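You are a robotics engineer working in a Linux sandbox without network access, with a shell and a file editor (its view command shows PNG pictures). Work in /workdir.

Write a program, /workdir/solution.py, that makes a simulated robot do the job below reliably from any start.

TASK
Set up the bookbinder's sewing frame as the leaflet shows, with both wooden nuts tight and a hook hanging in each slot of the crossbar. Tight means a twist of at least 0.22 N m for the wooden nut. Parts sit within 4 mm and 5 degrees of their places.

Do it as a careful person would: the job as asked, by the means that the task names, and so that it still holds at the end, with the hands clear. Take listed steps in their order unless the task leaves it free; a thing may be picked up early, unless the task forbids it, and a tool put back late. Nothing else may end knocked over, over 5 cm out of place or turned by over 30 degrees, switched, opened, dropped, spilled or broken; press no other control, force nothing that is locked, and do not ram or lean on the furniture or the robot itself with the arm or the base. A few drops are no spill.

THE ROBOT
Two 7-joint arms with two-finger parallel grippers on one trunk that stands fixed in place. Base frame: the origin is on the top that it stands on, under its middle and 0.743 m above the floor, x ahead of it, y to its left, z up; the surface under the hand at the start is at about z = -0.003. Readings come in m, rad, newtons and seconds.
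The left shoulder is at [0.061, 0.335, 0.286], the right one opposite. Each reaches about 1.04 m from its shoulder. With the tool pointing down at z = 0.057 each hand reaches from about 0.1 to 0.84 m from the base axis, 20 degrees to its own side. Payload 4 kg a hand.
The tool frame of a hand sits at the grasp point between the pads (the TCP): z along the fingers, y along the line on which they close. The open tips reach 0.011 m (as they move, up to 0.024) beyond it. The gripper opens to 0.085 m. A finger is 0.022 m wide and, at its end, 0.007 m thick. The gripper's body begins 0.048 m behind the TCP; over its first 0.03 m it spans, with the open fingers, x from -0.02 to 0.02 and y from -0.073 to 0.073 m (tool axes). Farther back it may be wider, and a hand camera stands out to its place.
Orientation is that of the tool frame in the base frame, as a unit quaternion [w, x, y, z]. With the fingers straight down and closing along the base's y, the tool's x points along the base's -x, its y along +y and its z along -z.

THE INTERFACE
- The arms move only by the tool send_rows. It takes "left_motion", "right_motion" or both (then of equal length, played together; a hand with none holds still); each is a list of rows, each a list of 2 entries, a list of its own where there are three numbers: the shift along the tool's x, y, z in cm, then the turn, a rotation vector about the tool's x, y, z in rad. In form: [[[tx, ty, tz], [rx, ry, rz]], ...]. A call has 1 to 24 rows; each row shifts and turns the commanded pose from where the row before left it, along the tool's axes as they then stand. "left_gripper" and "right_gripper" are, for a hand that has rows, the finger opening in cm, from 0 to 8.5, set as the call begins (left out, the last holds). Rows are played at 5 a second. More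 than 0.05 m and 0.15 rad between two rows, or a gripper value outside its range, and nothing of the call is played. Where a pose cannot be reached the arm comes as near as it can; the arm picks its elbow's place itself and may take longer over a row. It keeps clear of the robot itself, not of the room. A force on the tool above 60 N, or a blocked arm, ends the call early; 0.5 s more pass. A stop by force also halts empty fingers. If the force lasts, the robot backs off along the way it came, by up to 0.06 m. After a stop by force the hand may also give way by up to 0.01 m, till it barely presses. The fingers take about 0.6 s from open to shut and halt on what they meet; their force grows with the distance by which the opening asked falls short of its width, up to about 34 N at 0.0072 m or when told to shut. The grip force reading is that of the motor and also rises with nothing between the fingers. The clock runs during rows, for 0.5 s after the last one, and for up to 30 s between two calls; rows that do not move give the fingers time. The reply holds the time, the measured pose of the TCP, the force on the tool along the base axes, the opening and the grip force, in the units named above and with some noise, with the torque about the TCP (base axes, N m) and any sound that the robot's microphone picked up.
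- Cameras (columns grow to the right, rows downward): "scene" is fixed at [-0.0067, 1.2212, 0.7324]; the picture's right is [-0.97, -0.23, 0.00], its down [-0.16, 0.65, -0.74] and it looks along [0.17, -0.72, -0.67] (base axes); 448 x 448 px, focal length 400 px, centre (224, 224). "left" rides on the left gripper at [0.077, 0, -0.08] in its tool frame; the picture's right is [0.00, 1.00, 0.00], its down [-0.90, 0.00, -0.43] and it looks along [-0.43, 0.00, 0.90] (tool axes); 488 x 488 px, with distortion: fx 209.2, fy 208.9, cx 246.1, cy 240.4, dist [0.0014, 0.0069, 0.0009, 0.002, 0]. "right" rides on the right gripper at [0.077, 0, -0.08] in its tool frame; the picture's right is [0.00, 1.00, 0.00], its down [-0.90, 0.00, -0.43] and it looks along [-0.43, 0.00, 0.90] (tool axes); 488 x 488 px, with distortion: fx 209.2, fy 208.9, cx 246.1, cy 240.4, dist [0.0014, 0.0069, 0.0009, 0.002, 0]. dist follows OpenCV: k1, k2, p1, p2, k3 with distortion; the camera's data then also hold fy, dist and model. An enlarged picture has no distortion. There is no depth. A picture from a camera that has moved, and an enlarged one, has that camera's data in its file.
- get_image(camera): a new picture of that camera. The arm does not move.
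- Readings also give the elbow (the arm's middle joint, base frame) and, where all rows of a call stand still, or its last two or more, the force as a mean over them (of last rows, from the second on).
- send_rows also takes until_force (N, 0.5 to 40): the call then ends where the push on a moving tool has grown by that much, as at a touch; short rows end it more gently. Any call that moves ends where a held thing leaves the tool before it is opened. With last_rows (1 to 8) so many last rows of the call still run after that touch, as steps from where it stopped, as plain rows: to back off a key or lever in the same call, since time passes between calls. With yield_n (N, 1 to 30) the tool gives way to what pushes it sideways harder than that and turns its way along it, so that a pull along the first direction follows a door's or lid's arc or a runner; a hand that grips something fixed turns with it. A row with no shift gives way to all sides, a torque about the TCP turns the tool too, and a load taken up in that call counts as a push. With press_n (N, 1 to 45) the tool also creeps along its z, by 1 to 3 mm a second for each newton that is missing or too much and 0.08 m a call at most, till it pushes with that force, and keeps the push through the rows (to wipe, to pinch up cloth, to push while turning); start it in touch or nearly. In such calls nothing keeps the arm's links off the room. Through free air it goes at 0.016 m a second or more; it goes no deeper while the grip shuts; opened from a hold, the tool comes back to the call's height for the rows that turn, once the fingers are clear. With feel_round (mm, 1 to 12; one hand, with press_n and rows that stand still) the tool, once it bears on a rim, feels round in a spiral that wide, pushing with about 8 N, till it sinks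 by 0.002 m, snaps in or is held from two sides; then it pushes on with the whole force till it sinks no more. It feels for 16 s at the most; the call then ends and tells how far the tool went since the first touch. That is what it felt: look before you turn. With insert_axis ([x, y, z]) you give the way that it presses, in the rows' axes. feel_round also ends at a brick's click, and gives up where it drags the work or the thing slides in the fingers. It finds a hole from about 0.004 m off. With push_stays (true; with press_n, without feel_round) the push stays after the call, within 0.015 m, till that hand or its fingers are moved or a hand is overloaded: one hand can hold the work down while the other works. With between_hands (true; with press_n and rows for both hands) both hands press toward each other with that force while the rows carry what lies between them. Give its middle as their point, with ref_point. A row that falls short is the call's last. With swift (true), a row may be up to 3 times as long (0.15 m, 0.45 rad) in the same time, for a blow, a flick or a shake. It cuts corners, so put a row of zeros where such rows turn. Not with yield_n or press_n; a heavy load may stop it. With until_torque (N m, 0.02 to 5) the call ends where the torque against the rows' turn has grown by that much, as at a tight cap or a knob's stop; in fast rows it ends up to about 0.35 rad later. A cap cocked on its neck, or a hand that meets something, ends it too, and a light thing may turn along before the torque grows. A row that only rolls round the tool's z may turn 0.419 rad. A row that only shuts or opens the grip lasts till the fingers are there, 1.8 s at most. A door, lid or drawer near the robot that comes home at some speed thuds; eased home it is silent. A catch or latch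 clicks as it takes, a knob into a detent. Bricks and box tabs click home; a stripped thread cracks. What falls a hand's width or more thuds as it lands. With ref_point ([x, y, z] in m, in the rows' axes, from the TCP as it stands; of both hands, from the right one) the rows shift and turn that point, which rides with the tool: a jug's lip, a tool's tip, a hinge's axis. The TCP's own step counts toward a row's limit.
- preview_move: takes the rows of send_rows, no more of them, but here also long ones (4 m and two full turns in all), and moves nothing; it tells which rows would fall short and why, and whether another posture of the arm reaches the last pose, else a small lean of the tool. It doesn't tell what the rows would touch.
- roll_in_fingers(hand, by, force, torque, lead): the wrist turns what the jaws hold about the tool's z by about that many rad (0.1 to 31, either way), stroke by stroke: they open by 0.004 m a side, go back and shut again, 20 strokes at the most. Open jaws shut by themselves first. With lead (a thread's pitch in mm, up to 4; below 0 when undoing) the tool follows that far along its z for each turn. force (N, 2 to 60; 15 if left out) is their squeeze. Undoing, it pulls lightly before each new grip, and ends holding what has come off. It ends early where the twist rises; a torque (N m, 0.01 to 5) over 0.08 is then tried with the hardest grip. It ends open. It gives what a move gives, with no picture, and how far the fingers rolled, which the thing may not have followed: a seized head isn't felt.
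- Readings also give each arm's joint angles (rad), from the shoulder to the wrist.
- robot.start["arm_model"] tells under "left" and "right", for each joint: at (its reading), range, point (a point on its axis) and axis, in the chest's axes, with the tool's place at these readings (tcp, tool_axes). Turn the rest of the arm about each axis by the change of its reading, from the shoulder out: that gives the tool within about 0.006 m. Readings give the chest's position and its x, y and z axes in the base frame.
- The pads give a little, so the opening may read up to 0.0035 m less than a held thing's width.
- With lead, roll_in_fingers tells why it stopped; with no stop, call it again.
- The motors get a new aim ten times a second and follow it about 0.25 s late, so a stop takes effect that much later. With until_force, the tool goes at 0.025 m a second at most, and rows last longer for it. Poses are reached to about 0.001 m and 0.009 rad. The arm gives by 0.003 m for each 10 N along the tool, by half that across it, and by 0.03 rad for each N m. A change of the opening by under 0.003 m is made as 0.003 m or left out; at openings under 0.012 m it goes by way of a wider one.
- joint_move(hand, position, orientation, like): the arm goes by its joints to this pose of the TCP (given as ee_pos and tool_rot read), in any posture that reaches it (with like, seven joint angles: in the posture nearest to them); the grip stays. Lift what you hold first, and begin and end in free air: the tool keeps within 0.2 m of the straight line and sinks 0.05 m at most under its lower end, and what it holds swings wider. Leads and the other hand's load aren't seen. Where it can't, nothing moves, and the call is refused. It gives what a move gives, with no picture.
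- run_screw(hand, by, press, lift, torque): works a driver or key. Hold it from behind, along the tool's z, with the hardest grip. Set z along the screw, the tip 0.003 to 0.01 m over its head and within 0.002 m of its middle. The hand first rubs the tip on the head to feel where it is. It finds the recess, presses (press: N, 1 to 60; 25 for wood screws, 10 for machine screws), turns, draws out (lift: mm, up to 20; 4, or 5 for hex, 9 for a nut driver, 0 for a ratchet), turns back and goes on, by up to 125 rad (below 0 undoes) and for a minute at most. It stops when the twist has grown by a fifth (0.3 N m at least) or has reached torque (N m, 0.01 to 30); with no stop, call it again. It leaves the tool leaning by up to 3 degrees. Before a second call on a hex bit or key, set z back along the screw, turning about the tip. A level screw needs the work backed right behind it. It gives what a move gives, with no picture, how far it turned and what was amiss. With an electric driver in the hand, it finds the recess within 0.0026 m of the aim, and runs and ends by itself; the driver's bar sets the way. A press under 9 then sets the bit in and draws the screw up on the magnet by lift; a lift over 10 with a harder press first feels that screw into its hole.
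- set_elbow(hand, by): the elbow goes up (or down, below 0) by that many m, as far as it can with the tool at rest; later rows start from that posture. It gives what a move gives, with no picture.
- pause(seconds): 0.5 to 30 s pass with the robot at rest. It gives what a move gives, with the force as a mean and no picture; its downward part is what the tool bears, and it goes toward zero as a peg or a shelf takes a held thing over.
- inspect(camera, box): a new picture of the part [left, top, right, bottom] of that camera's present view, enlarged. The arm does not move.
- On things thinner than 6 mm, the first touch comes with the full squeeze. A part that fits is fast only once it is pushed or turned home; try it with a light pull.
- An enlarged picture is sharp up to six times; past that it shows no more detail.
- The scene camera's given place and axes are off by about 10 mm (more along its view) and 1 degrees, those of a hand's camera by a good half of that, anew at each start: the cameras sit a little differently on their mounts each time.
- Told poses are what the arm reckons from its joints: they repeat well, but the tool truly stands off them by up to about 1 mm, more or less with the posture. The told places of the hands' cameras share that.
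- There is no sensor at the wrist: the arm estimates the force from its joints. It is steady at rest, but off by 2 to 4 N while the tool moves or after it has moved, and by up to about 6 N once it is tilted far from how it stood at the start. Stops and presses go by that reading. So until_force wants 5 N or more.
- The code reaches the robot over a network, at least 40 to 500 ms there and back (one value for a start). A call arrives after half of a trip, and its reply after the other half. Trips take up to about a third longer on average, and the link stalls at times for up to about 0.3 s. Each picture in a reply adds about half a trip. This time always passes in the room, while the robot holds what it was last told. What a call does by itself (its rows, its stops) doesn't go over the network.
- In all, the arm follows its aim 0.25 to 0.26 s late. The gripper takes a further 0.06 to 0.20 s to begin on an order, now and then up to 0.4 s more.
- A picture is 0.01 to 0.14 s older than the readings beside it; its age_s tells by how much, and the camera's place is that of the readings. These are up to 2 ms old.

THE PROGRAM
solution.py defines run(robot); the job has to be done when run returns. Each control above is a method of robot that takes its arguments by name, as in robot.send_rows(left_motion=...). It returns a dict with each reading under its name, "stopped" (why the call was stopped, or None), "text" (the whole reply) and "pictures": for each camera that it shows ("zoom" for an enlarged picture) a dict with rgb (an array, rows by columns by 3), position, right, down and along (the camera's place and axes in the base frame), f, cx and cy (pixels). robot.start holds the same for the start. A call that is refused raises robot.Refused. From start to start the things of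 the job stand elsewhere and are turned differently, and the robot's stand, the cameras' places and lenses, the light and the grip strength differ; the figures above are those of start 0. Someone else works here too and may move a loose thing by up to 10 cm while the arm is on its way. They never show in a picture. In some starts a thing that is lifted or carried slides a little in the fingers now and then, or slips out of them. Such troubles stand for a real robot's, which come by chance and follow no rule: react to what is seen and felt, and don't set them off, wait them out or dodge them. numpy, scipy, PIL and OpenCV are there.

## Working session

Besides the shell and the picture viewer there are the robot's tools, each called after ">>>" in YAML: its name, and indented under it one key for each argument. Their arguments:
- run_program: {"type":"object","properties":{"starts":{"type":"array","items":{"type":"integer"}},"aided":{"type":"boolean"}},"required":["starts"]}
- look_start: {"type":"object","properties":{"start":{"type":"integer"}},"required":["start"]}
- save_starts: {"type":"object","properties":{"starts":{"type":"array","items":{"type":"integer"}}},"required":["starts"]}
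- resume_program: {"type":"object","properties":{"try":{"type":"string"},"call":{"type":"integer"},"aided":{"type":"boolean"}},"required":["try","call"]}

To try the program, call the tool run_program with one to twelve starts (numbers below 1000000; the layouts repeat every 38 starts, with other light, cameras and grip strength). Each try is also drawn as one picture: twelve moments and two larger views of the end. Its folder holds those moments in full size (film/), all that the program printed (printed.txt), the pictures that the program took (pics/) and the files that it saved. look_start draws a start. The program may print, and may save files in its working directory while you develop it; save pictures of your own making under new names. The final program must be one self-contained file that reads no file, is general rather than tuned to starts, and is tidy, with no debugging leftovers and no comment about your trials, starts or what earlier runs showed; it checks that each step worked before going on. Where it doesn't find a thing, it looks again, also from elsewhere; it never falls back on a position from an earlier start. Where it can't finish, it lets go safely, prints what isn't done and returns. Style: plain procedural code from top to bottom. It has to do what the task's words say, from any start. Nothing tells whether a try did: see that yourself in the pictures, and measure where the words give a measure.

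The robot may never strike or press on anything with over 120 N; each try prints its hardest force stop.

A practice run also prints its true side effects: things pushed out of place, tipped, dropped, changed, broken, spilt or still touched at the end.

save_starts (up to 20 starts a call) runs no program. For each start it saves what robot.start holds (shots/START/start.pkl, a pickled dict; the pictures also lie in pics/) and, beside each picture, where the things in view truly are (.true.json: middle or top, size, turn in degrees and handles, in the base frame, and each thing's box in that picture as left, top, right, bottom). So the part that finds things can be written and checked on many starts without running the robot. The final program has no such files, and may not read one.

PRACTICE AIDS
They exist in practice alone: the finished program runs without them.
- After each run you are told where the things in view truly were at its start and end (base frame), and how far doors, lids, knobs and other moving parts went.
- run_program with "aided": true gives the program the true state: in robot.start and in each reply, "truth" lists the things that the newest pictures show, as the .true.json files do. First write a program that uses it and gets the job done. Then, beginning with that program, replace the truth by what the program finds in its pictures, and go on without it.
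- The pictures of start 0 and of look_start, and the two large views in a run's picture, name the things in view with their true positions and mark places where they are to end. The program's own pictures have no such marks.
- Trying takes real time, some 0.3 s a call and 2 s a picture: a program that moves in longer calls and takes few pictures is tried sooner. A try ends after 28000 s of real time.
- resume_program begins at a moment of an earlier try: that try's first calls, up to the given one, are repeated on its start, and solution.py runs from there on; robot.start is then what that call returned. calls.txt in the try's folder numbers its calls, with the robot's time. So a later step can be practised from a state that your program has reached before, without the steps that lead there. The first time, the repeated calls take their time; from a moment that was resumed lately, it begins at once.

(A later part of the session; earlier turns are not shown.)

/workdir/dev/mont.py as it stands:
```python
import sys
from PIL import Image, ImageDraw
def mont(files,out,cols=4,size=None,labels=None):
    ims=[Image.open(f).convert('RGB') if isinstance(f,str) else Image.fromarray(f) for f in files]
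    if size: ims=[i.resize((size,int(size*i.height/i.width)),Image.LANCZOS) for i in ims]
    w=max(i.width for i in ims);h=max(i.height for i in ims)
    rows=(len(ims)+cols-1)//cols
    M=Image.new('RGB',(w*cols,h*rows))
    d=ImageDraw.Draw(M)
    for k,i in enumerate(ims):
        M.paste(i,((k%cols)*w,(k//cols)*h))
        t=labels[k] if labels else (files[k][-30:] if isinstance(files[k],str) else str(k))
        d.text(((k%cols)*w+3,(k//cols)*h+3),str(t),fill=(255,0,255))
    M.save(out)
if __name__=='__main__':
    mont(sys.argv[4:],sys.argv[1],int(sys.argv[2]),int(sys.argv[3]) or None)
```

View /tmp/a.png

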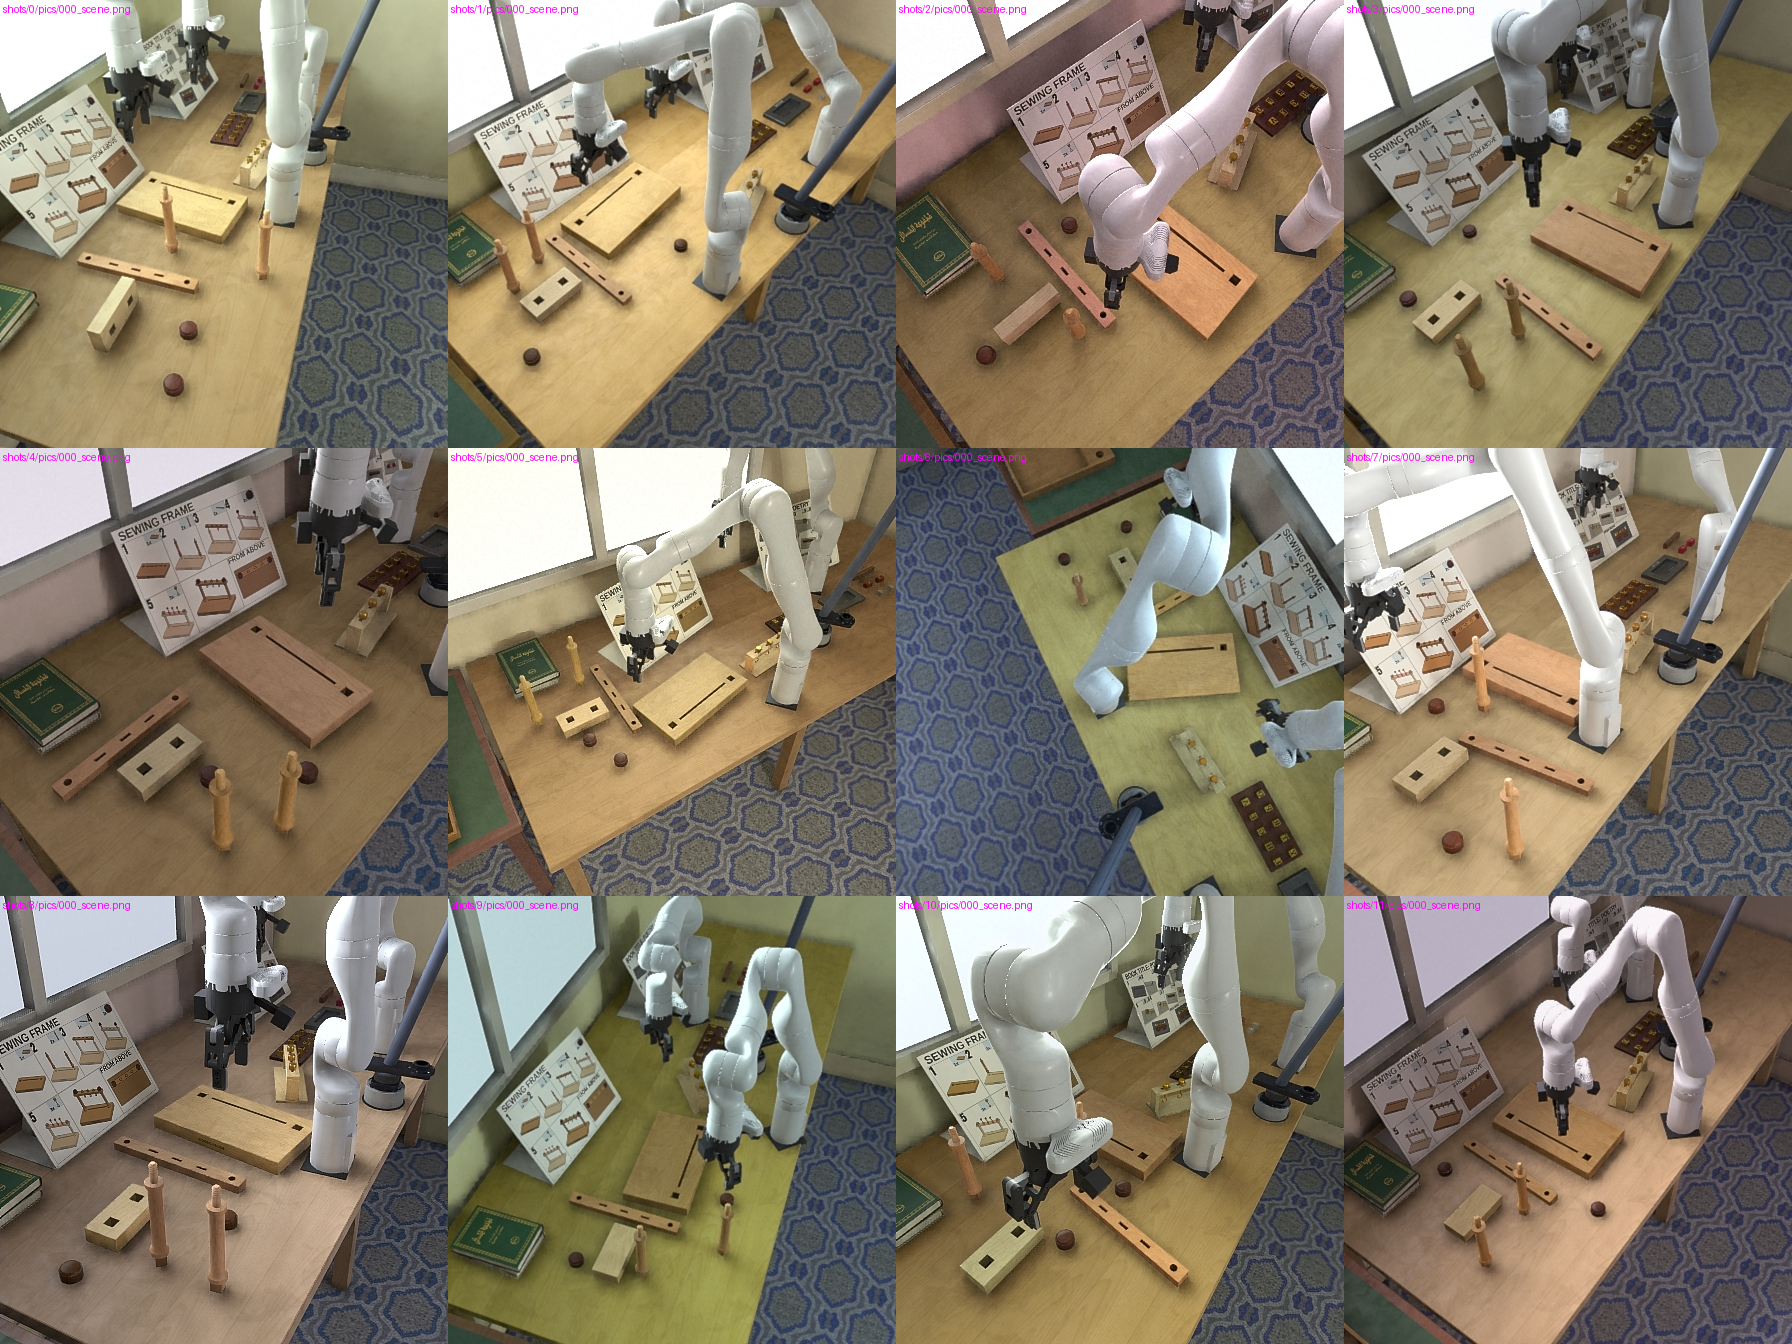

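View /tmp/b.png

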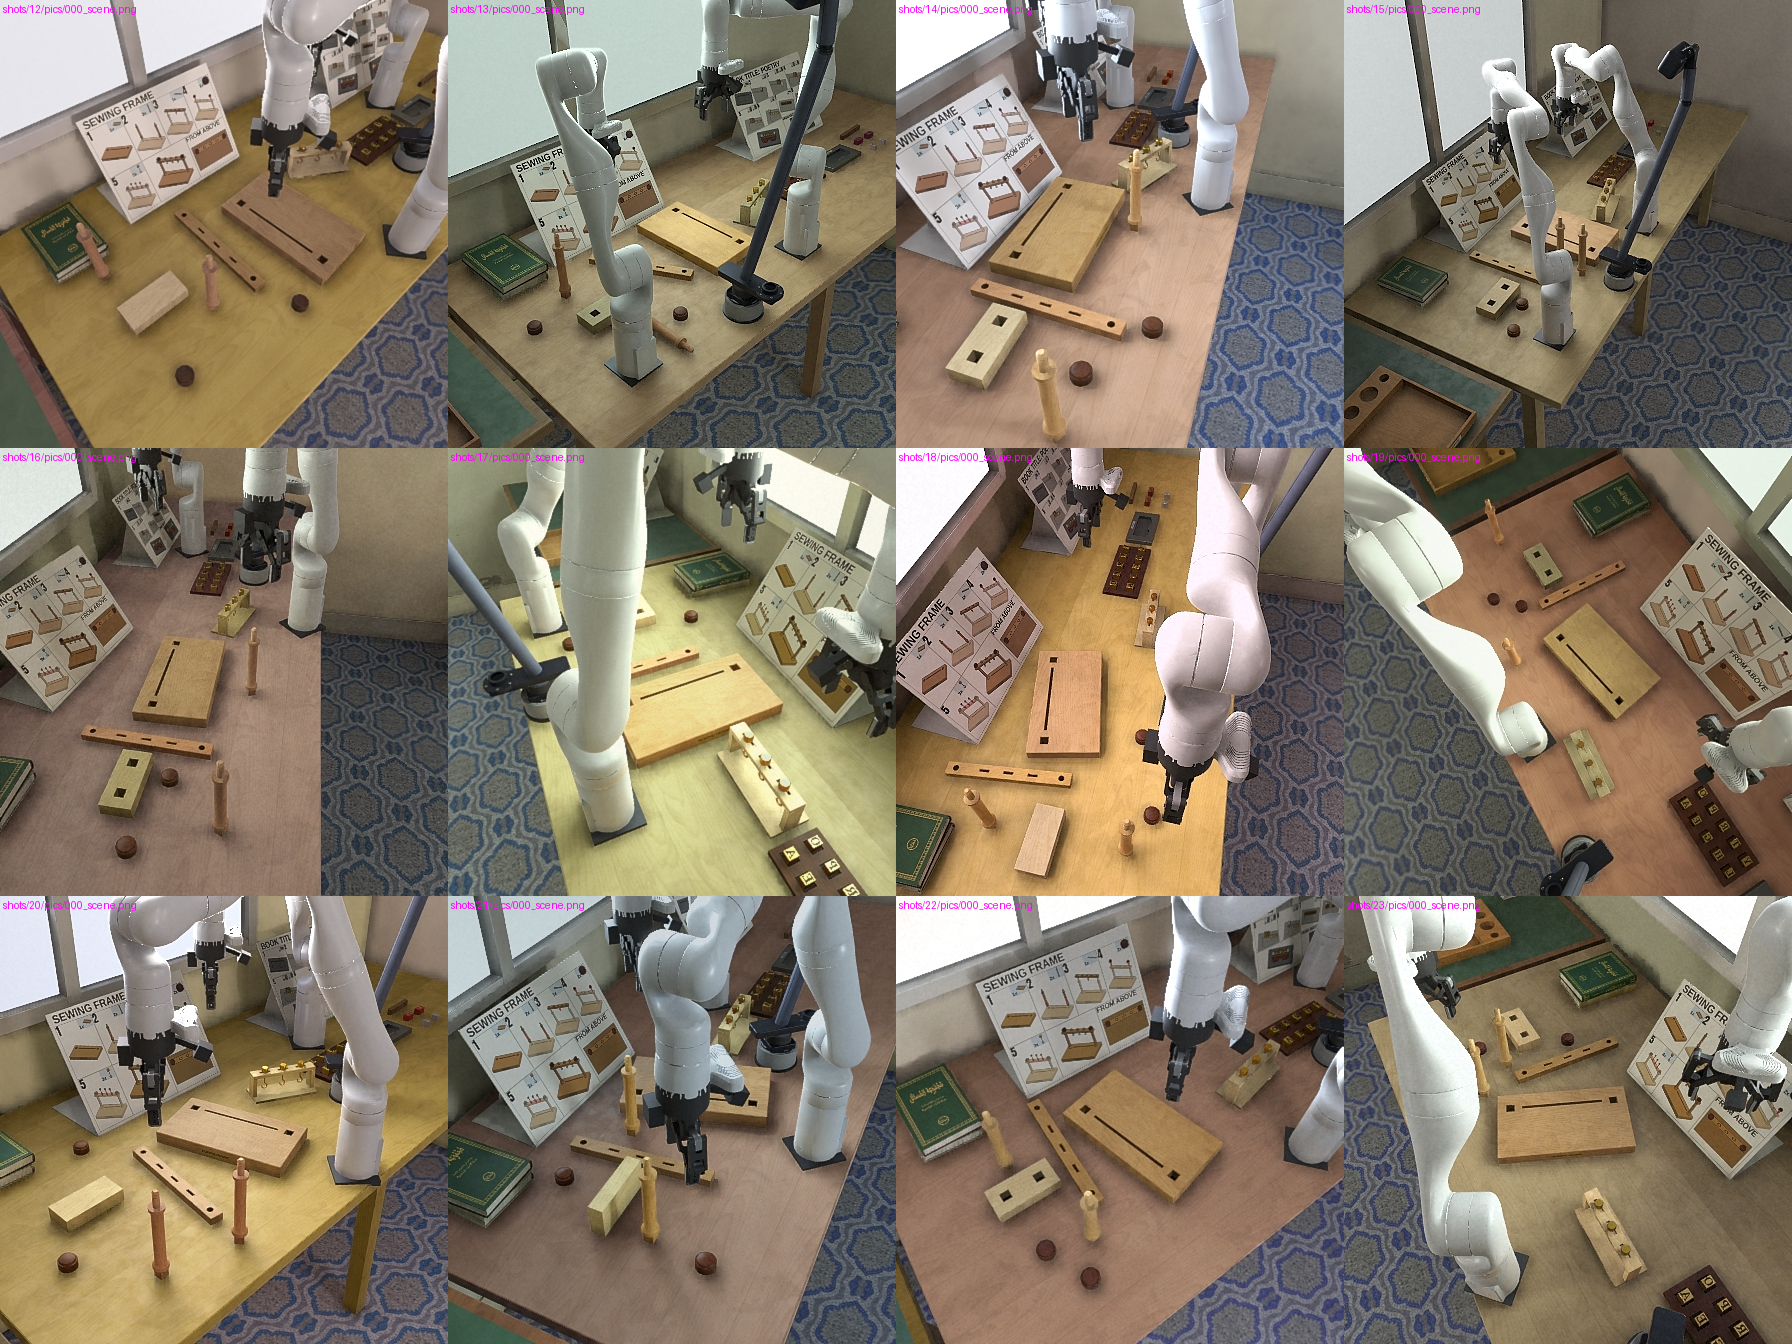

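View /tmp/c.png

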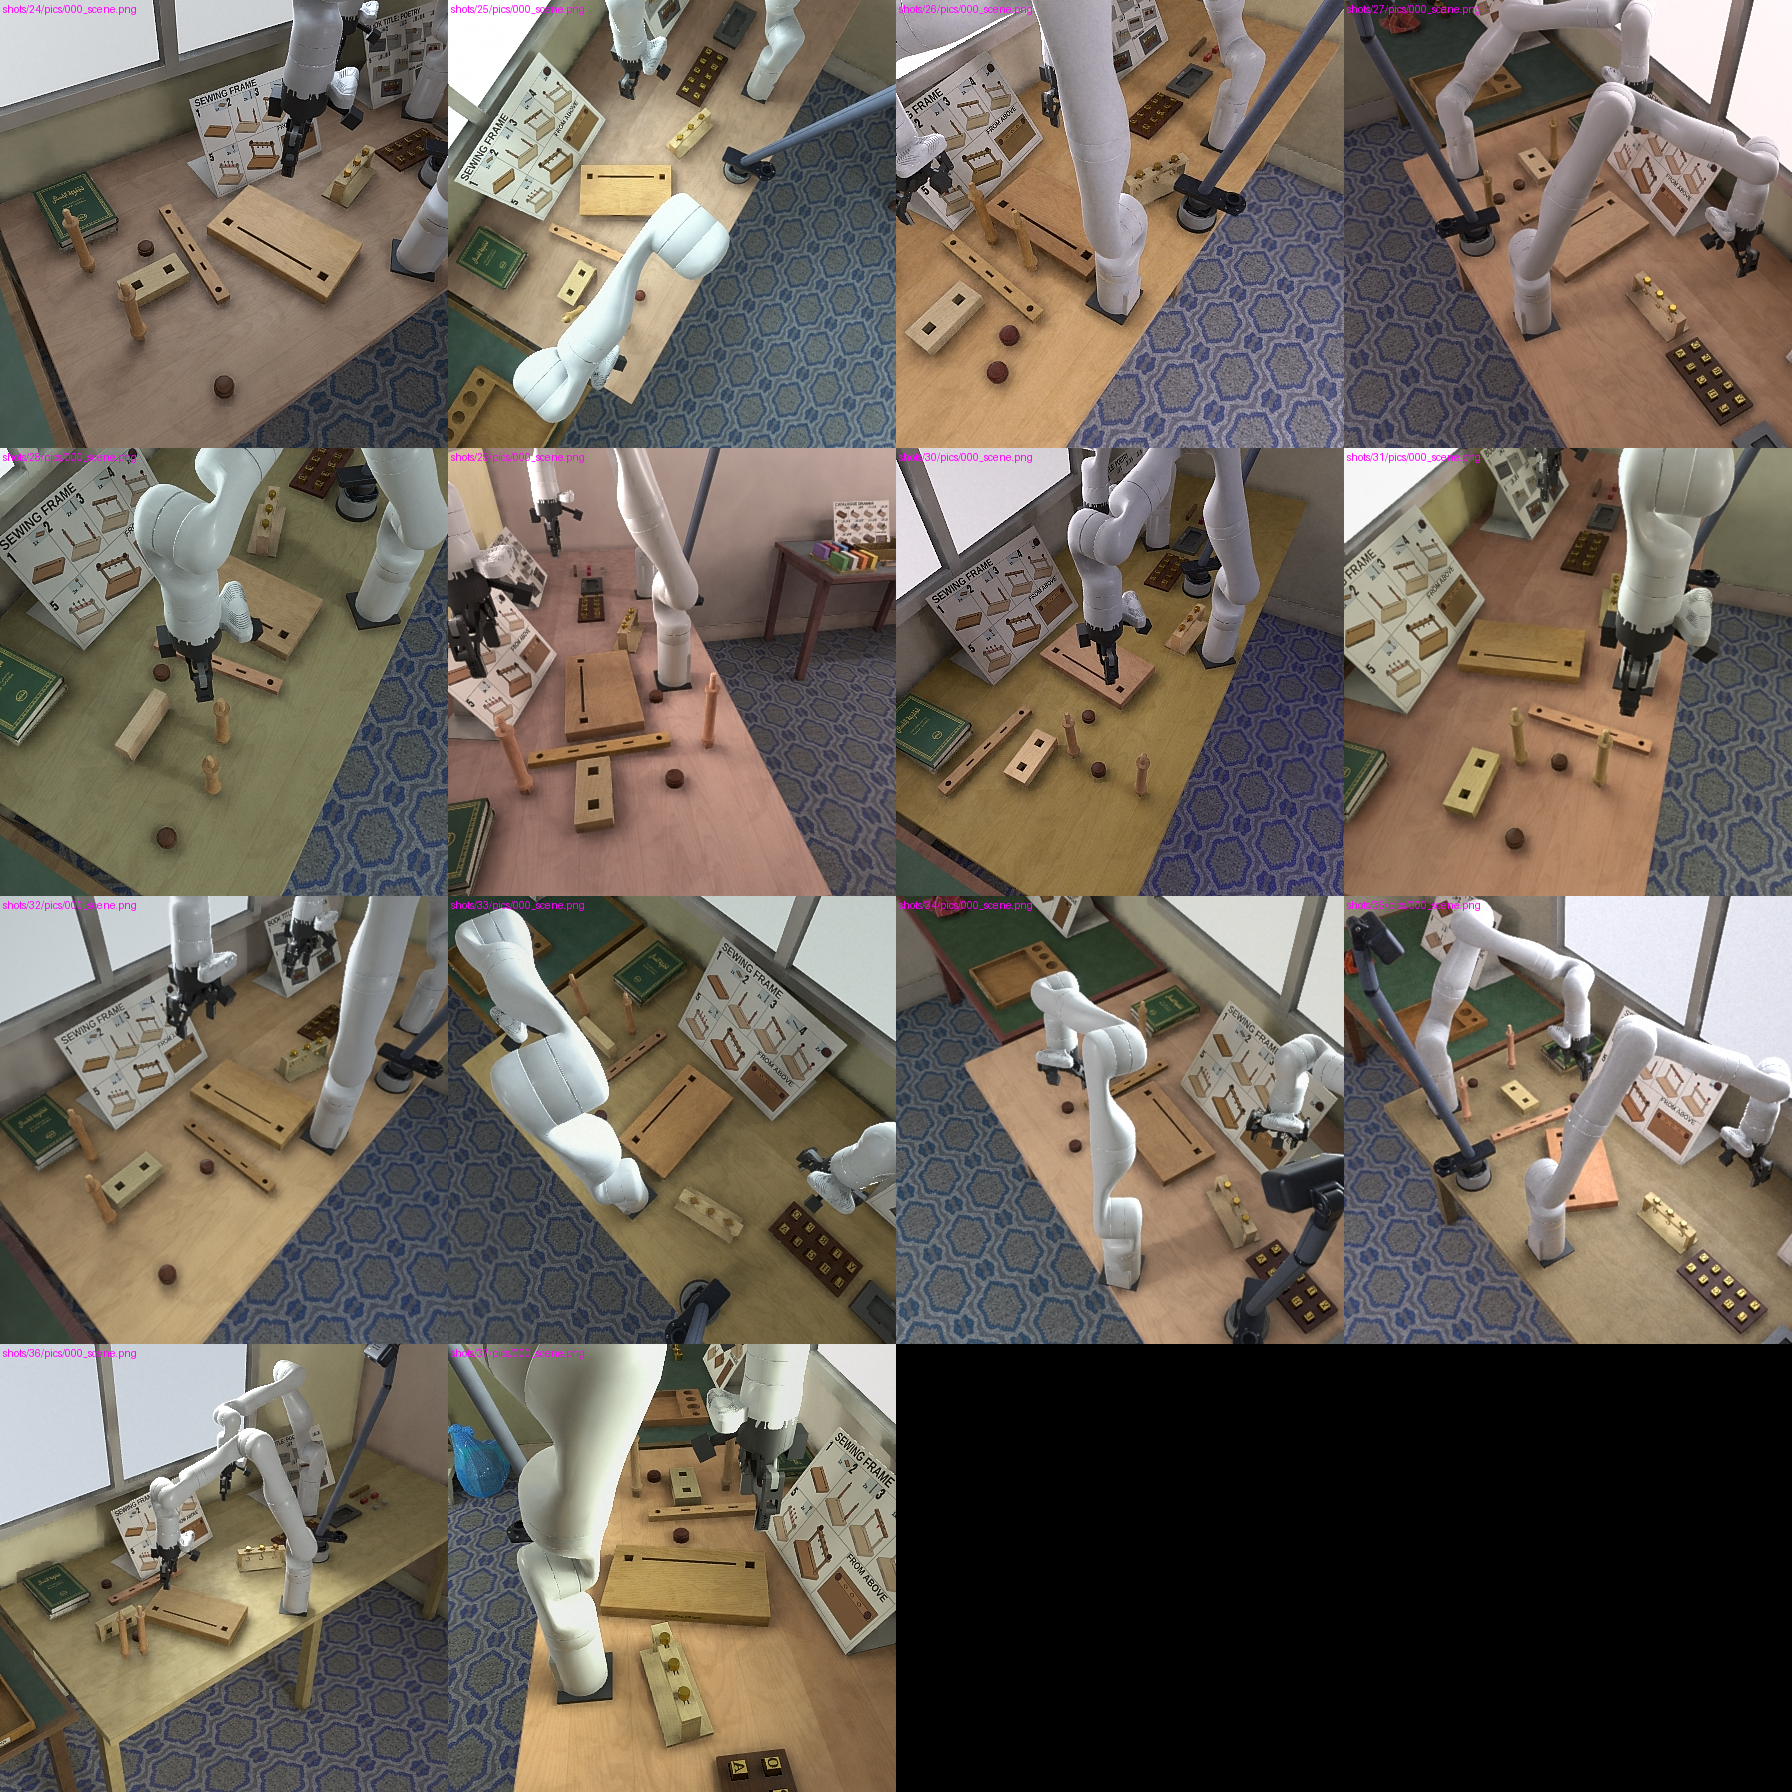

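```bash
cd /workdir; cat > dev/truth.py <<'E'
import json,os,glob,pickle
import numpy as np
def things(i):
    out=[]
    for c in ('scene','left','right'):
        f=f'/workdir/shots/{i}/pics/000_{c}.true.json'
        if not os.path.exists(f): continue
        for t in json.load(open(f))['things']:
            if not any(t['name']==u['name'] and t['centre']==u['centre'] for u in out): out.append(t)
    return out
E
python3 - <<'E'
import sys; sys.path.insert(0,'dev')
from truth import *
from PIL import Image, ImageDraw
S=250
ims=[]
for i in range(38):
    T=things(i)
    im=Image.new('RGB',(400,280),'white'); d=ImageDraw.Draw(im)
    P=lambda x,y:(260-y*S,250-x*S)
    s=pickle.load(open(f'shots/{i}/start.pkl','rb'))
    for y in (.33,-.33,0):
        a=P(.06 if y else 0,y); d.ellipse([a[0]-12,a[1]-12,a[0]+12,a[1]+12],outline='gray')
    for h in ('left','right'):
        a=P(*s[h+'_ee_pos'][:2]); d.text(a,h[0].upper(),fill='magenta')
    col={'sewing frame bed':'orange','frame upright':'red','crossbar':'blue','tape hook':'gold','wooden nut':'brown','hook stand':'green','upright stand':'cyan','leaflet':'black','book':'darkgreen'}
    for t in T:
        c=np.array(t['centre'][:2]); a=np.radians(t['yaw']); u=np.array([np.cos(a),np.sin(a)]); v=np.array([-u[1],u[0]])
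        sx,sy=t['size'][:2]
        if t['name']=='frame upright' and t['tilt']>20: sx=t['size'][2]
        d.polygon([P(*(c+u*sx/2*p+v*sy/2*q)) for p,q in((1,1),(1,-1),(-1,-1),(-1,1))],outline=col.get(t['name'],'gray'))
        if t['name']=='sewing frame bed': d.line([P(*(c+v*sy*.3+u*.13)),P(*(c+v*sy*.3-u*.13))],fill='orange')
        if t['tilt'] and t['name']!='upright stand': print(i,t)
    d.text((3,3),str(i),fill='black'); d.rectangle([0,0,399,279],outline='gray')
    ims.append(im)
    b=[t for t in T if t['name']=='sewing frame bed']
    if b: print(i,b[0]['centre'],b[0]['size'],b[0]['yaw'],b[0]['foot_top_z'],[ (t['centre'][:2],t['yaw']) for t in T if t['name'] in('crossbar',)])
M=Image.new('RGB',(2000,280*8))
for k,im in enumerate(ims): M.paste(im,((k%5)*400,(k//5)*280))
M.save('/tmp/a.png')
E
```

```text
0 [0.341, 0.372, 0.014] [0.336, 0.188, 0.034] 169.0 [-0.003, 0.031] [([0.37, 0.646], -4.0)]
1 [0.446, 0.291, 0.016] [0.351, 0.196, 0.035] -90.0 [-0.001, 0.034] [([0.379, 0.528], -5.0)]
2 [0.36, 0.453, 0.014] [0.353, 0.197, 0.035] 147.0 [-0.004, 0.032] [([0.613, 0.526], -38.0)]
3 [0.291, 0.439, 0.01] [0.341, 0.19, 0.034] 144.0 [-0.007, 0.027] [([0.442, 0.65], 137.0)]
4 [0.451, 0.342, 0.015] [0.365, 0.204, 0.036] 133.0 [-0.004, 0.033] [([0.782, 0.538], 51.0)]
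5 [0.351, 0.447, 0.009] [0.35, 0.196, 0.035] 65.0 [-0.009, 0.026] [([0.595, 0.531], -38.0)]
6 [0.33, 0.311, 0.013] [0.352, 0.197, 0.035] -23.0 [-0.005, 0.031] [([0.37, 0.519], 4.0)]
7 [0.302, 0.244, 0.016] [0.367, 0.205, 0.037] 0.0 [-0.003, 0.034] [([0.149, 0.512], 6.0)]
8 [0.304, 0.288, 0.015] [0.353, 0.197, 0.035] 167.0 [-0.002, 0.033] [([0.371, 0.473], -9.0)]
10 [0.305, 0.406, 0.017] [0.348, 0.194, 0.035] 3.0 [0.0, 0.035] [([0.073, 0.638], -4.0)]
11 [0.442, 0.312, 0.009] [0.356, 0.199, 0.036] -42.0 [-0.008, 0.027] [([0.599, 0.444], 134.0)]
12 [0.373, 0.323, 0.01] [0.351, 0.196, 0.035] -35.0 [-0.008, 0.027] [([0.565, 0.428], -39.0)]
13 {'name': 'frame upright', 'centre': [0.086, 0.213, 0.011], 'size': [0.033, 0.033, 0.208], 'yaw': 90.0, 'tilt': 90, 'foot_top_z': [-0.01, 0.032], 'box': [204, 317, 246, 353]}
13 [0.312, -0.146, 0.012] [0.334, 0.187, 0.033] -179.0 [-0.005, 0.028] [([0.329, 0.069], 28.0)]
14 [0.455, 0.322, 0.016] [0.354, 0.198, 0.035] -130.0 [-0.002, 0.034] [([0.556, 0.547], -42.0)]
15 [0.292, -0.118, 0.012] [0.367, 0.205, 0.037] 1.0 [-0.006, 0.031] [([0.357, 0.149], 3.0)]
16 [0.502, 0.363, 0.009] [0.315, 0.176, 0.032] -132.0 [-0.007, 0.025] [([0.678, 0.506], -45.0)]
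17 [0.318, -0.156, 0.01] [0.363, 0.203, 0.036] 1.0 [-0.008, 0.028] [([0.243, 0.022], -179.0)]
18 [0.361, 0.371, 0.015] [0.318, 0.178, 0.032] -77.0 [-0.001, 0.031] [([0.436, 0.599], 7.0)]
19 [0.358, 0.408, 0.006] [0.321, 0.18, 0.032] 96.0 [-0.01, 0.022] [([0.46, 0.643], -7.0)]
20 [0.332, 0.199, 0.01] [0.322, 0.18, 0.032] 151.0 [-0.006, 0.026] [([0.468, 0.369], -54.0)]
21 [0.24, 0.075, 0.011] [0.338, 0.189, 0.034] -27.0 [-0.005, 0.028] [([0.43, 0.258], -38.0)]
22 [0.458, 0.401, 0.015] [0.342, 0.191, 0.034] -26.0 [-0.002, 0.032] [([0.624, 0.497], -43.0)]
23 [0.444, 0.312, 0.01] [0.325, 0.182, 0.032] -67.0 [-0.006, 0.026] [([0.655, 0.369], -47.0)]
24 [0.387, 0.381, 0.008] [0.347, 0.194, 0.035] -19.0 [-0.009, 0.026] [([0.598, 0.483], -42.0)]
25 [0.342, 0.255, 0.013] [0.335, 0.187, 0.033] -155.0 [-0.003, 0.03] [([0.376, 0.489], 2.0)]
26 [0.317, 0.218, 0.008] [0.364, 0.203, 0.036] -4.0 [-0.01, 0.027] [([0.356, 0.443], -9.0)]
27 [0.32, -0.113, 0.014] [0.335, 0.187, 0.033] 16.0 [-0.002, 0.031] [([0.305, 0.061], -167.0)]
28 [0.359, 0.261, 0.006] [0.319, 0.178, 0.032] -42.0 [-0.01, 0.022] [([0.456, 0.417], -33.0)]
29 [0.276, 0.362, 0.009] [0.347, 0.194, 0.035] -87.0 [-0.008, 0.027] [([0.278, 0.584], 2.0)]
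30 [0.447, 0.288, 0.007] [0.323, 0.181, 0.032] -51.0 [-0.009, 0.023] [([0.789, 0.507], -139.0)]
31 [0.367, 0.326, 0.006] [0.314, 0.175, 0.031] 7.0 [-0.009, 0.022] [([0.144, 0.525], 174.0)]
32 [0.3, 0.367, 0.012] [0.334, 0.187, 0.033] 1.0 [-0.005, 0.028] [([0.238, 0.562], 175.0)]
33 [0.316, 0.407, 0.007] [0.332, 0.186, 0.033] 5.0 [-0.01, 0.023] [([0.349, 0.668], -3.0)]
34 [0.512, 0.336, 0.013] [0.33, 0.185, 0.033] -134.0 [-0.004, 0.029] [([0.674, 0.474], -40.0)]
35 [0.293, -0.149, 0.008] [0.314, 0.175, 0.031] 65.0 [-0.007, 0.024] [([0.268, 0.089], -5.0)]
36 [0.41, 0.456, 0.015] [0.338, 0.189, 0.034] -13.0 [-0.002, 0.032] [([0.63, 0.329], -131.0)]
37 [0.287, -0.115, 0.01] [0.362, 0.203, 0.036] -11.0 [-0.008, 0.028] [([0.383, 0.159], 0.0)]
```

View /tmp/a.png

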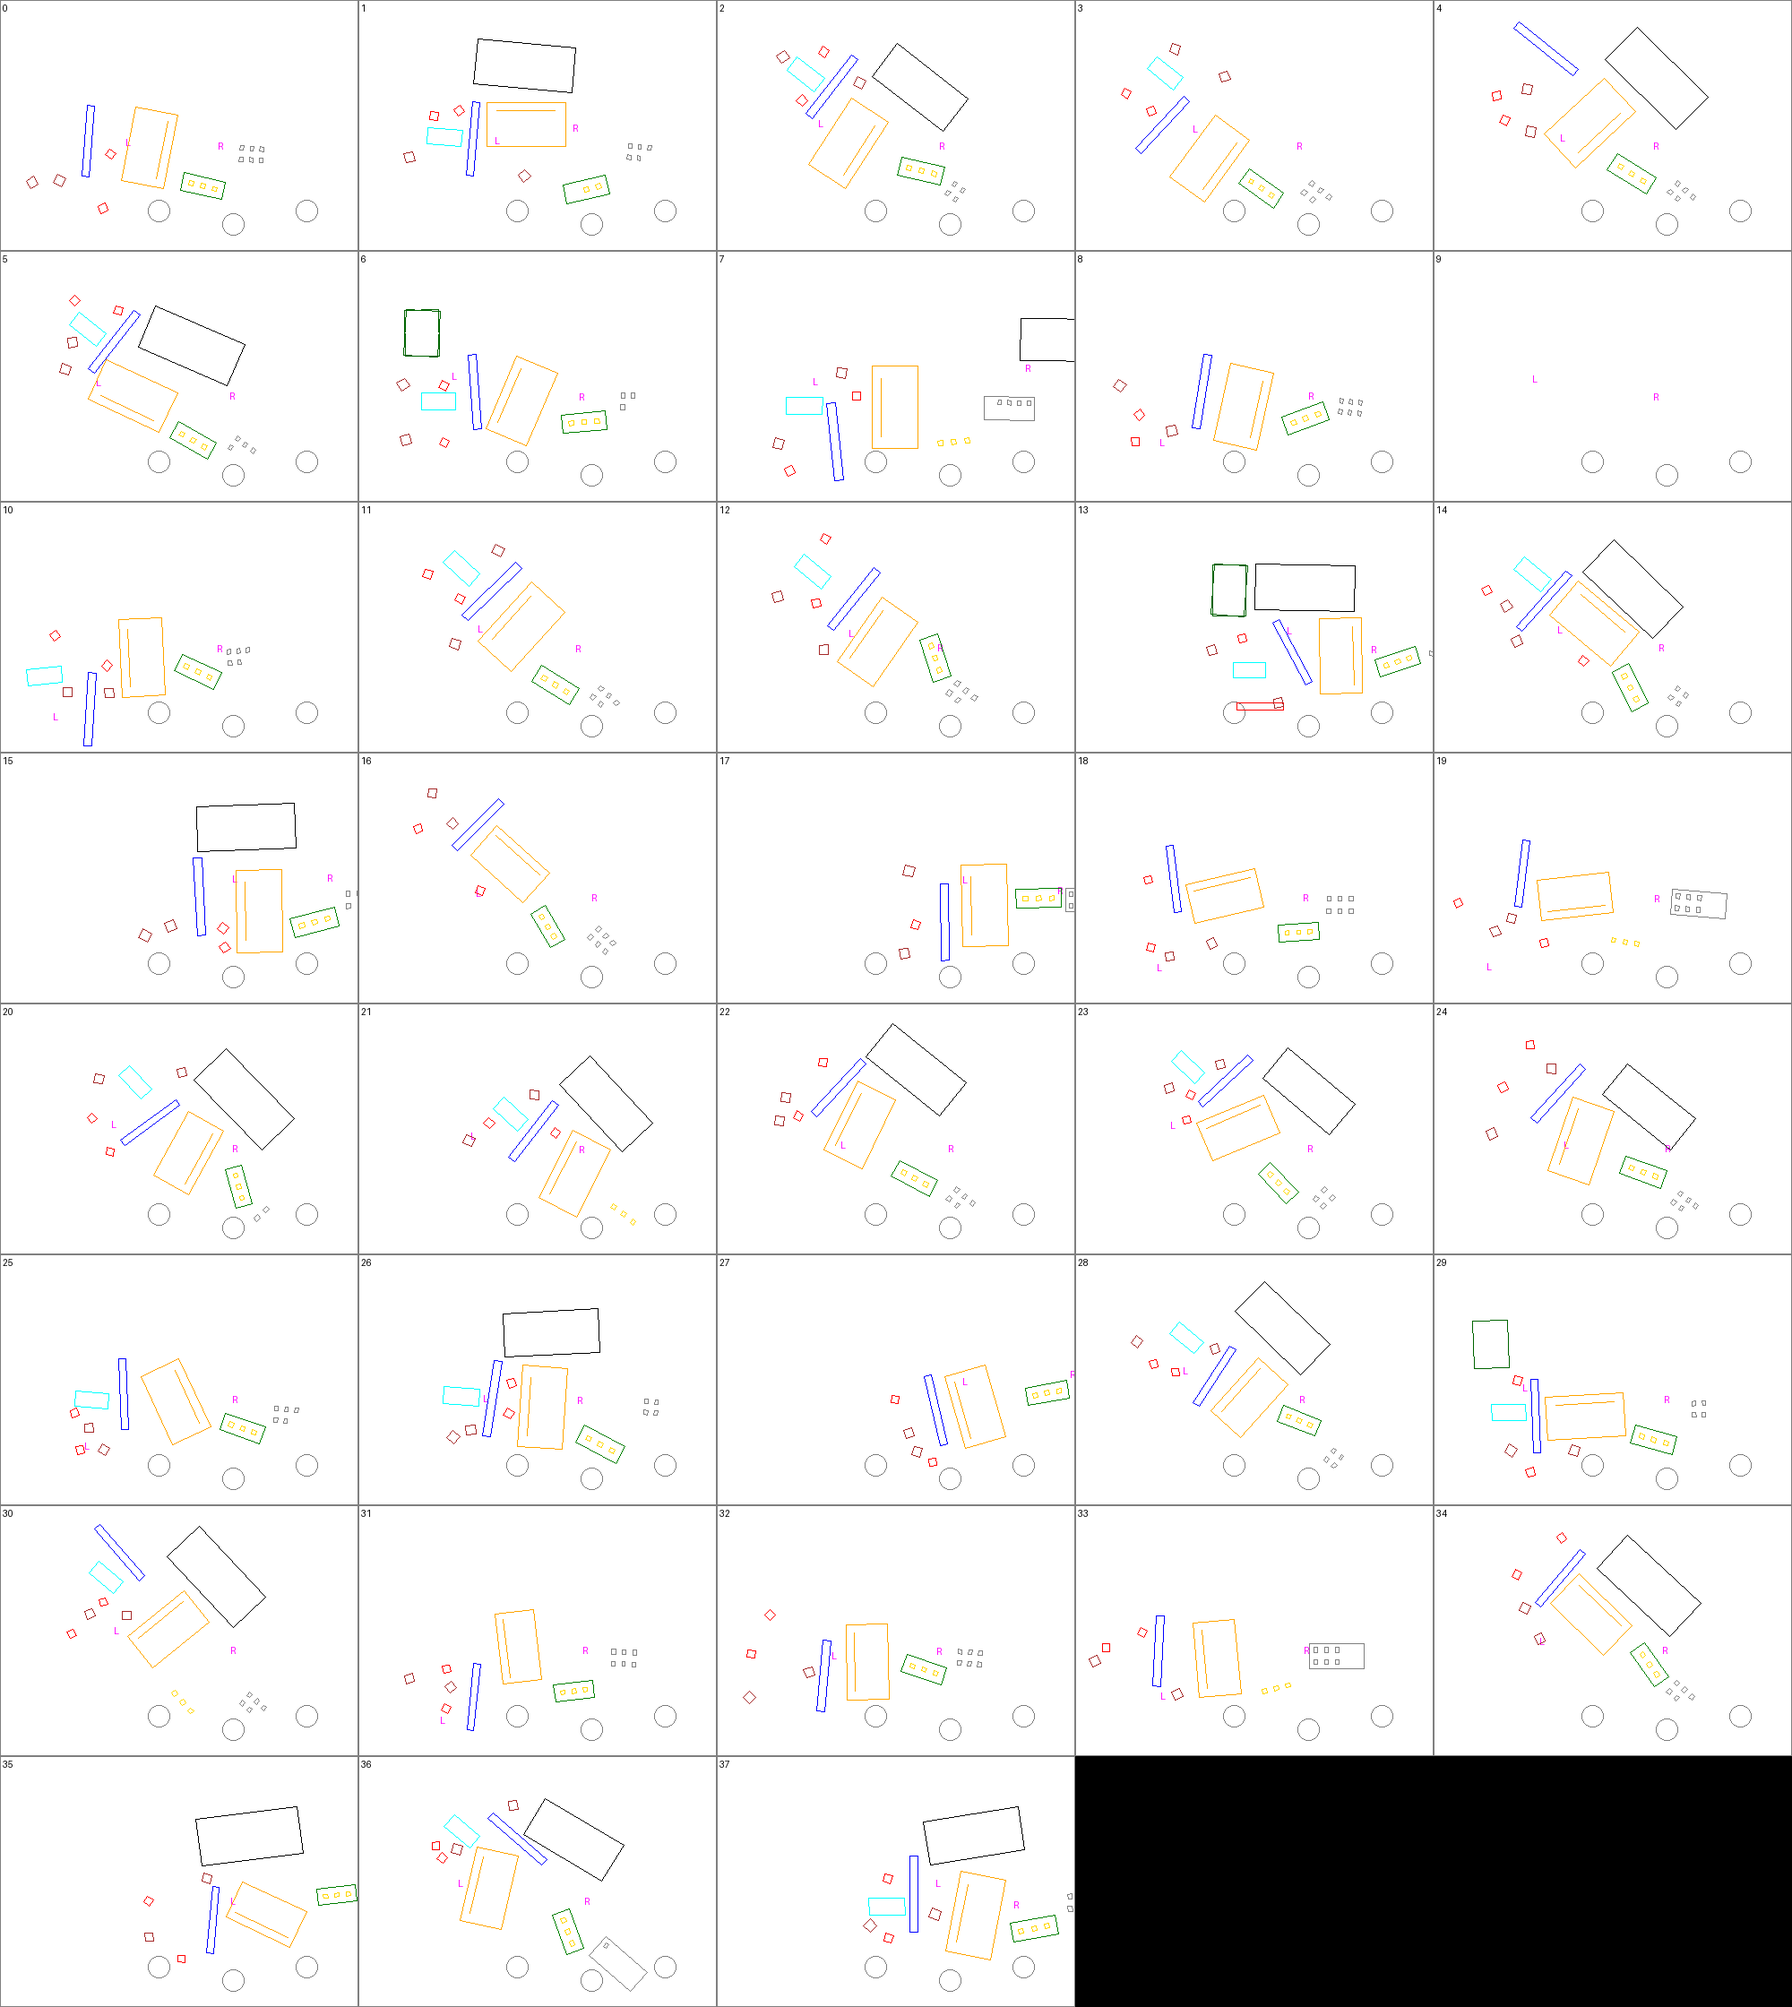

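```bash
cd /workdir; cat > solution.py <<'E'
import numpy as np, os, sys, time
from scipy.spatial.transform import Rotation as Rot
def Rq(q): return Rot.from_quat([q[1],q[2],q[3],q[0]]).as_matrix()
def down(yaw,tilt=0):
    return Rot.from_euler('z',yaw).as_matrix()@np.diag([-1.,1,-1])@Rot.from_euler('y',tilt).as_matrix()
def run(robot):
    print(os.getcwd(), os.listdir('.'), os.path.exists('/workdir/dev'))
    st=[robot.start]
    print([m for m in dir(robot) if not m.startswith('_')])
    print(robot.start.get('truth'))
    def go(hand,p,R,**kw):
        p0=np.array(st[0][hand+'_ee_pos']);R0=Rq(st[0][hand+'_tool_rot'])
        rv=Rot.from_matrix(R0.T@R).as_rotvec()
        n=max(1,int(np.ceil(max(np.linalg.norm(p-p0)/0.04,np.linalg.norm(rv)/0.14))))
        rows=[];Rc=R0
        for i in range(n):
            rows.append([list(Rc.T@(p-p0)/n*100),list(rv/n)]);Rc=Rc@Rot.from_rotvec(rv/n).as_matrix()
        for i in range(0,n,24):
            st[0]=robot.send_rows(**{hand+'_motion':rows[i:i+24]},**kw)
        print(st[0]['text'], list(st[0].keys()), list(st[0].get('pictures',{})))
    r=robot.inspect(camera='scene',box=[100,20,300,220]); print(r['text'], {k:v for k,v in r['pictures']['zoom'].items() if k!='rgb'}, r['pictures']['zoom']['rgb'].shape)
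    robot.inspect(camera='scene',box=[110,50,210,150])
    robot.inspect(camera='scene',box=[185,30,285,130])
    robot.inspect(camera='scene',box=[130,110,230,210])
    robot.inspect(camera='scene',box=[200,90,300,190])
    robot.inspect(camera='scene',box=[320,125,410,215])
    robot.inspect(camera='scene',box=[190,290,330,430])
    robot.inspect(camera='scene',box=[40,220,210,390])
    robot.inspect(camera='scene',box=[200,150,380,330])
    go('left',np.array([0.45,0.55,0.33]),down(0))
    r=robot.get_image(camera='left'); print(r['text'])
    r=robot.inspect(camera='left',box=[100,20,300,220]); print(r['text'], {k:v for k,v in r['pictures']['zoom'].items() if k!='rgb'}, r['pictures']['zoom']['rgb'].shape)
E
```

```text
(no output)
```

>>> run_program:
  starts: [4]
  aided: true

```text
start 4: the program ran to its end; ended at 7 s after 12 calls; force stops 0; side effects: none; picture: runs/004_start4/film.png
truly, at the start (base frame, m): sewing frame bed middle [0.451, 0.342, 0.015], turned 133.0 degrees; frame upright middle [0.463, 0.722, 0.11], turned 68.0 degrees; frame upright middle [0.571, 0.758, 0.11], turned -169.0 degrees; crossbar middle [0.782, 0.538, 0.007], turned 51.0 degrees; tape hook middle [0.255, 0.205, 0.057], turned -122.0 degrees; tape hook middle [0.224, 0.155, 0.057], turned -122.0 degrees; tape hook middle [0.193, 0.104, 0.057], turned -122.0 degrees; wooden nut middle [0.412, 0.606, 0.01], turned -13.0 degrees; wooden nut middle [0.601, 0.622, 0.01], turned 80.0 degrees; hook stand middle [0.224, 0.155, 0.037], turned -122.0 degrees; leaflet middle [0.649, 0.044, 0.136], turned -135.0 degrees; letter o type middle [0.18, -0.05, 0.013], turned -131.0 degrees; letter a type middle [0.142, -0.017, 0.013], turned -131.0 degrees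; letter p type middle [0.151, -0.084, 0.013], turned -131.0 degrees; letter e type middle [0.113, -0.051, 0.013], turned -131.0 degrees; letter r type middle [0.121, -0.118, 0.013], turned -131.0 degrees
truly, at the end (base frame, m): sewing frame bed middle [0.451, 0.342, 0.015], turned 133.0 degrees; frame upright middle [0.463, 0.722, 0.11], turned 68.0 degrees; frame upright middle [0.571, 0.758, 0.11], turned -169.0 degrees; crossbar middle [0.782, 0.538, 0.007], turned 51.0 degrees; tape hook middle [0.255, 0.205, 0.057], turned -122.0 degrees; tape hook middle [0.224, 0.155, 0.057], turned -122.0 degrees; tape hook middle [0.193, 0.104, 0.057], turned -122.0 degrees; wooden nut middle [0.412, 0.606, 0.01], turned -13.0 degrees; wooden nut middle [0.601, 0.622, 0.01], turned 80.0 degrees; hook stand middle [0.224, 0.155, 0.037], turned -122.0 degrees; leaflet middle [0.649, 0.044, 0.136], turned -135.0 degrees; letter o type middle [0.18, -0.05, 0.013], turned -131.0 degrees; letter a type middle [0.142, -0.017, 0.013], turned -131.0 degrees; letter p type middle [0.151, -0.084, 0.013], turned -131.0 degrees; letter e type middle [0.113, -0.051, 0.013], turned -131.0 degrees; upright stand middle [0.7, 0.592, 0.014], turned -131.0 degrees
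er o type', 'centre': [0.18, -0.05, 0.013], 'size': [0.016, 0.02, 0.023], 'yaw': -131.0, 'tilt': 0, 'foot_top_z': [0.002, 0.025]}, {'name': 'letter a type', 'centre': [0.142, -0.017, 0.013], 'size': [0.018, 0.02, 0.023], 'yaw': -131.0, 'tilt': 0, 'foot_top_z': [0.002, 0.025]}, {'name': 'letter p type', 'centre': [0.151, -0.084, 0.013], 'size': [0.015, 0.02, 0.023], 'yaw': -131.0, 'tilt': 0, 'foot_top_z': [0.002, 0.025]}, {'name': 'letter e type', 'centre': [0.113, -0.051, 0.013], 'size': [0.015, 0.02, 0.023], 'yaw': -131.0, 'tilt': 0, 'foot_top_z': [0.002, 0.025]}, {'name': 'letter r type', 'centre': [0.121, -0.118, 0.013], 'size': [0.017, 0.02, 0.023], 'yaw': -131.0, 'tilt': 0, 'foot_top_z': [0.002, 0.025]}]
2.24 times; it has an f, cx and cy of its own {'position': array([0.5368, 1.1933, 0.8383]), 'right': array([-0.9988, -0.0483,  0.    ]), 'down': array([-0.0333,  0.6897, -0.7233]), 'along': array([ 0.0349, -0.7225, -0.6905]), 'f': 1129.1, 'cx': 277.8, 'cy': 457.0, 'age_s': 0.076} (448, 448, 3)
time: 6.0
left_ee_pos: [0.4501, 0.55, 0.3295]
left_tool_rot: [0.001, -0.002, 1.0, -0.001]
left_force: [0.8, -1.3, -2.1]
left_moment: [0.16, 0.0, -0.12]
left_grip_width: 0.0853
left_finger_force: 0.1
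left_joint angles: [0.038, 0.396, 0.846, 1.405, -0.297, 1.471, -2.346]
left_elbow: [0.2269, 0.3311, 0.6719]
right_ee_pos: [0.3713, 0.0612, 0.2886]
right_tool_rot: [0.001, 0.0, 1.0, 0.001]
right_force: [0.1, 0.1, -0.1]
right_moment: [-0.01, 0.01, 0.0]
right_grip_width: 0.0853
right_finger_force: 0.2
right_joint angles: [0.904, 0.471, 0.014, 1.299, -0.005, 1.37, 2.25]
right_elbow: [0.1832, -0.1829, 0.6611]
left joints allow a turn about the tool's z of: [5.76, -1.396]
chest position: [-0.0002, 0.0, 0.2859]
chest axes: [[1.0, 0.0, 0.0], [0.0, 1.0, 0.0], [0.0, 0.0, 1.0]] ['stopped', 'text', 'time', 'left_ee_pos', 'left_tool_rot', 'left_force', 'left_moment', 'left_grip_width', 'left_finger_force', 'left_joint angles', 'left_elbow', 'right_ee_pos', 'right_tool_rot', 'right_force', 'right_moment', 'right_grip_width', 'right_finger_force', 'right_joint angles', 'right_elbow', "left joints allow a turn about the tool's z of", 'chest position', 'chest axes', 'truth', 'pictures'] []
taken
2.44 times; it has an f, cx and cy of its own {'position': array([0.3739, 0.55  , 0.4092]), 'right': array([-4.1e-03,  1.0e+00, -1.0e-04]), 'down': array([0.901 , 0.0039, 0.4338]), 'along': array([ 0.4338,  0.0017, -0.901 ]), 'f': 509.9, 'cx': 356.8, 'cy': 535.9, 'age_s': 0.03} (488, 488, 3)
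```

```bash
cd /workdir; ls -R runs/004_start4 | head -60; head -c 1500 runs/004_start4/printed.txt; cat runs/004_start4/calls.txt; python3 dev/mont.py /tmp/a.png 3 0 runs/004_start4/pics/00[1-9]_zoom.png
```

```text
runs/004_start4:
calls.txt
film
film.png
pics
printed.txt
solution.py

runs/004_start4/film:
00_0s.png
01_0s.png
02_0s.png
03_6s.png
04_6s.png
05_6s.png
06_6s.png
07_6s.png
08_6s.png
09_7s.png
10_7s.png
11_7s.png

runs/004_start4/pics:
000_left.json
000_left.png
000_right.json
000_right.png
000_scene.json
000_scene.png
001_zoom.json
001_zoom.png
002_zoom.json
002_zoom.png
003_zoom.json
003_zoom.png
004_zoom.json
004_zoom.png
005_zoom.json
005_zoom.png
006_zoom.json
006_zoom.png
007_zoom.json
007_zoom.png
008_zoom.json
008_zoom.png
009_zoom.json
009_zoom.png
012_left.json
012_left.png
013_zoom.json
013_zoom.png
/workdir/runs/004_start4 ['.link', 'solution.py', 'printed.txt', 'pics'] True
['Refused', 'start']
[{'name': 'sewing frame bed', 'centre': [0.451, 0.342, 0.015], 'size': [0.365, 0.204, 0.036], 'yaw': 133.0, 'tilt': 0, 'foot_top_z': [-0.004, 0.033]}, {'name': 'frame upright', 'centre': [0.463, 0.722, 0.11], 'size': [0.036, 0.036, 0.228], 'yaw': 68.0, 'tilt': 0, 'foot_top_z': [-0.004, 0.224]}, {'name': 'frame upright', 'centre': [0.571, 0.758, 0.11], 'size': [0.036, 0.036, 0.228], 'yaw': -169.0, 'tilt': 0, 'foot_top_z': [-0.004, 0.224]}, {'name': 'crossbar', 'centre': [0.782, 0.538, 0.007], 'size': [0.343, 0.036, 0.021], 'yaw': 51.0, 'tilt': 0, 'foot_top_z': [-0.004, 0.018]}, {'name': 'tape hook', 'centre': [0.255, 0.205, 0.057], 'size': [0.022, 0.02, 0.074], 'yaw': -122.0, 'tilt': 0, 'foot_top_z': [0.02, 0.094]}, {'name': 'tape hook', 'centre': [0.224, 0.155, 0.057], 'size': [0.022, 0.02, 0.074], 'yaw': -122.0, 'tilt': 0, 'foot_top_z': [0.02, 0.094]},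 {'name': 'tape hook', 'centre': [0.193, 0.104, 0.057], 'size': [0.022, 0.02, 0.074], 'yaw': -122.0, 'tilt': 0, 'foot_top_z': [0.02, 0.094]}, {'name': 'wooden nut', 'centre': [0.412, 0.606, 0.01], 'size': [0.043, 0.043, 0.027], 'yaw': -13.0, 'tilt': 0, 'foot_top_z': [-0.004, 0.023]}, {'name': 'wooden nut', 'centre': [0.601, 0.622, 0.01], 'size': [0.043, 0.043, 0.027], 'yaw': 80.0, 'tilt': 0, 'foot_top_z': [-0.004, 0.023]}, {'name': 'hook stand', 'centre': [0.224, 0.155, 0.037], 'size': [0.204, 0.086, 0.082], 'yaw': -122.0, 'tilt':1 0.2 s inspect
2 0.7 s inspect
3 1.2 s inspect
4 1.7 s inspect
5 2.2 s inspect
6 2.8 s inspect
7 3.2 s inspect
8 3.8 s inspect
9 4.3 s inspect
10 6.0 s send_rows
11 6.4 s get_image
12 6.9 s inspect
```

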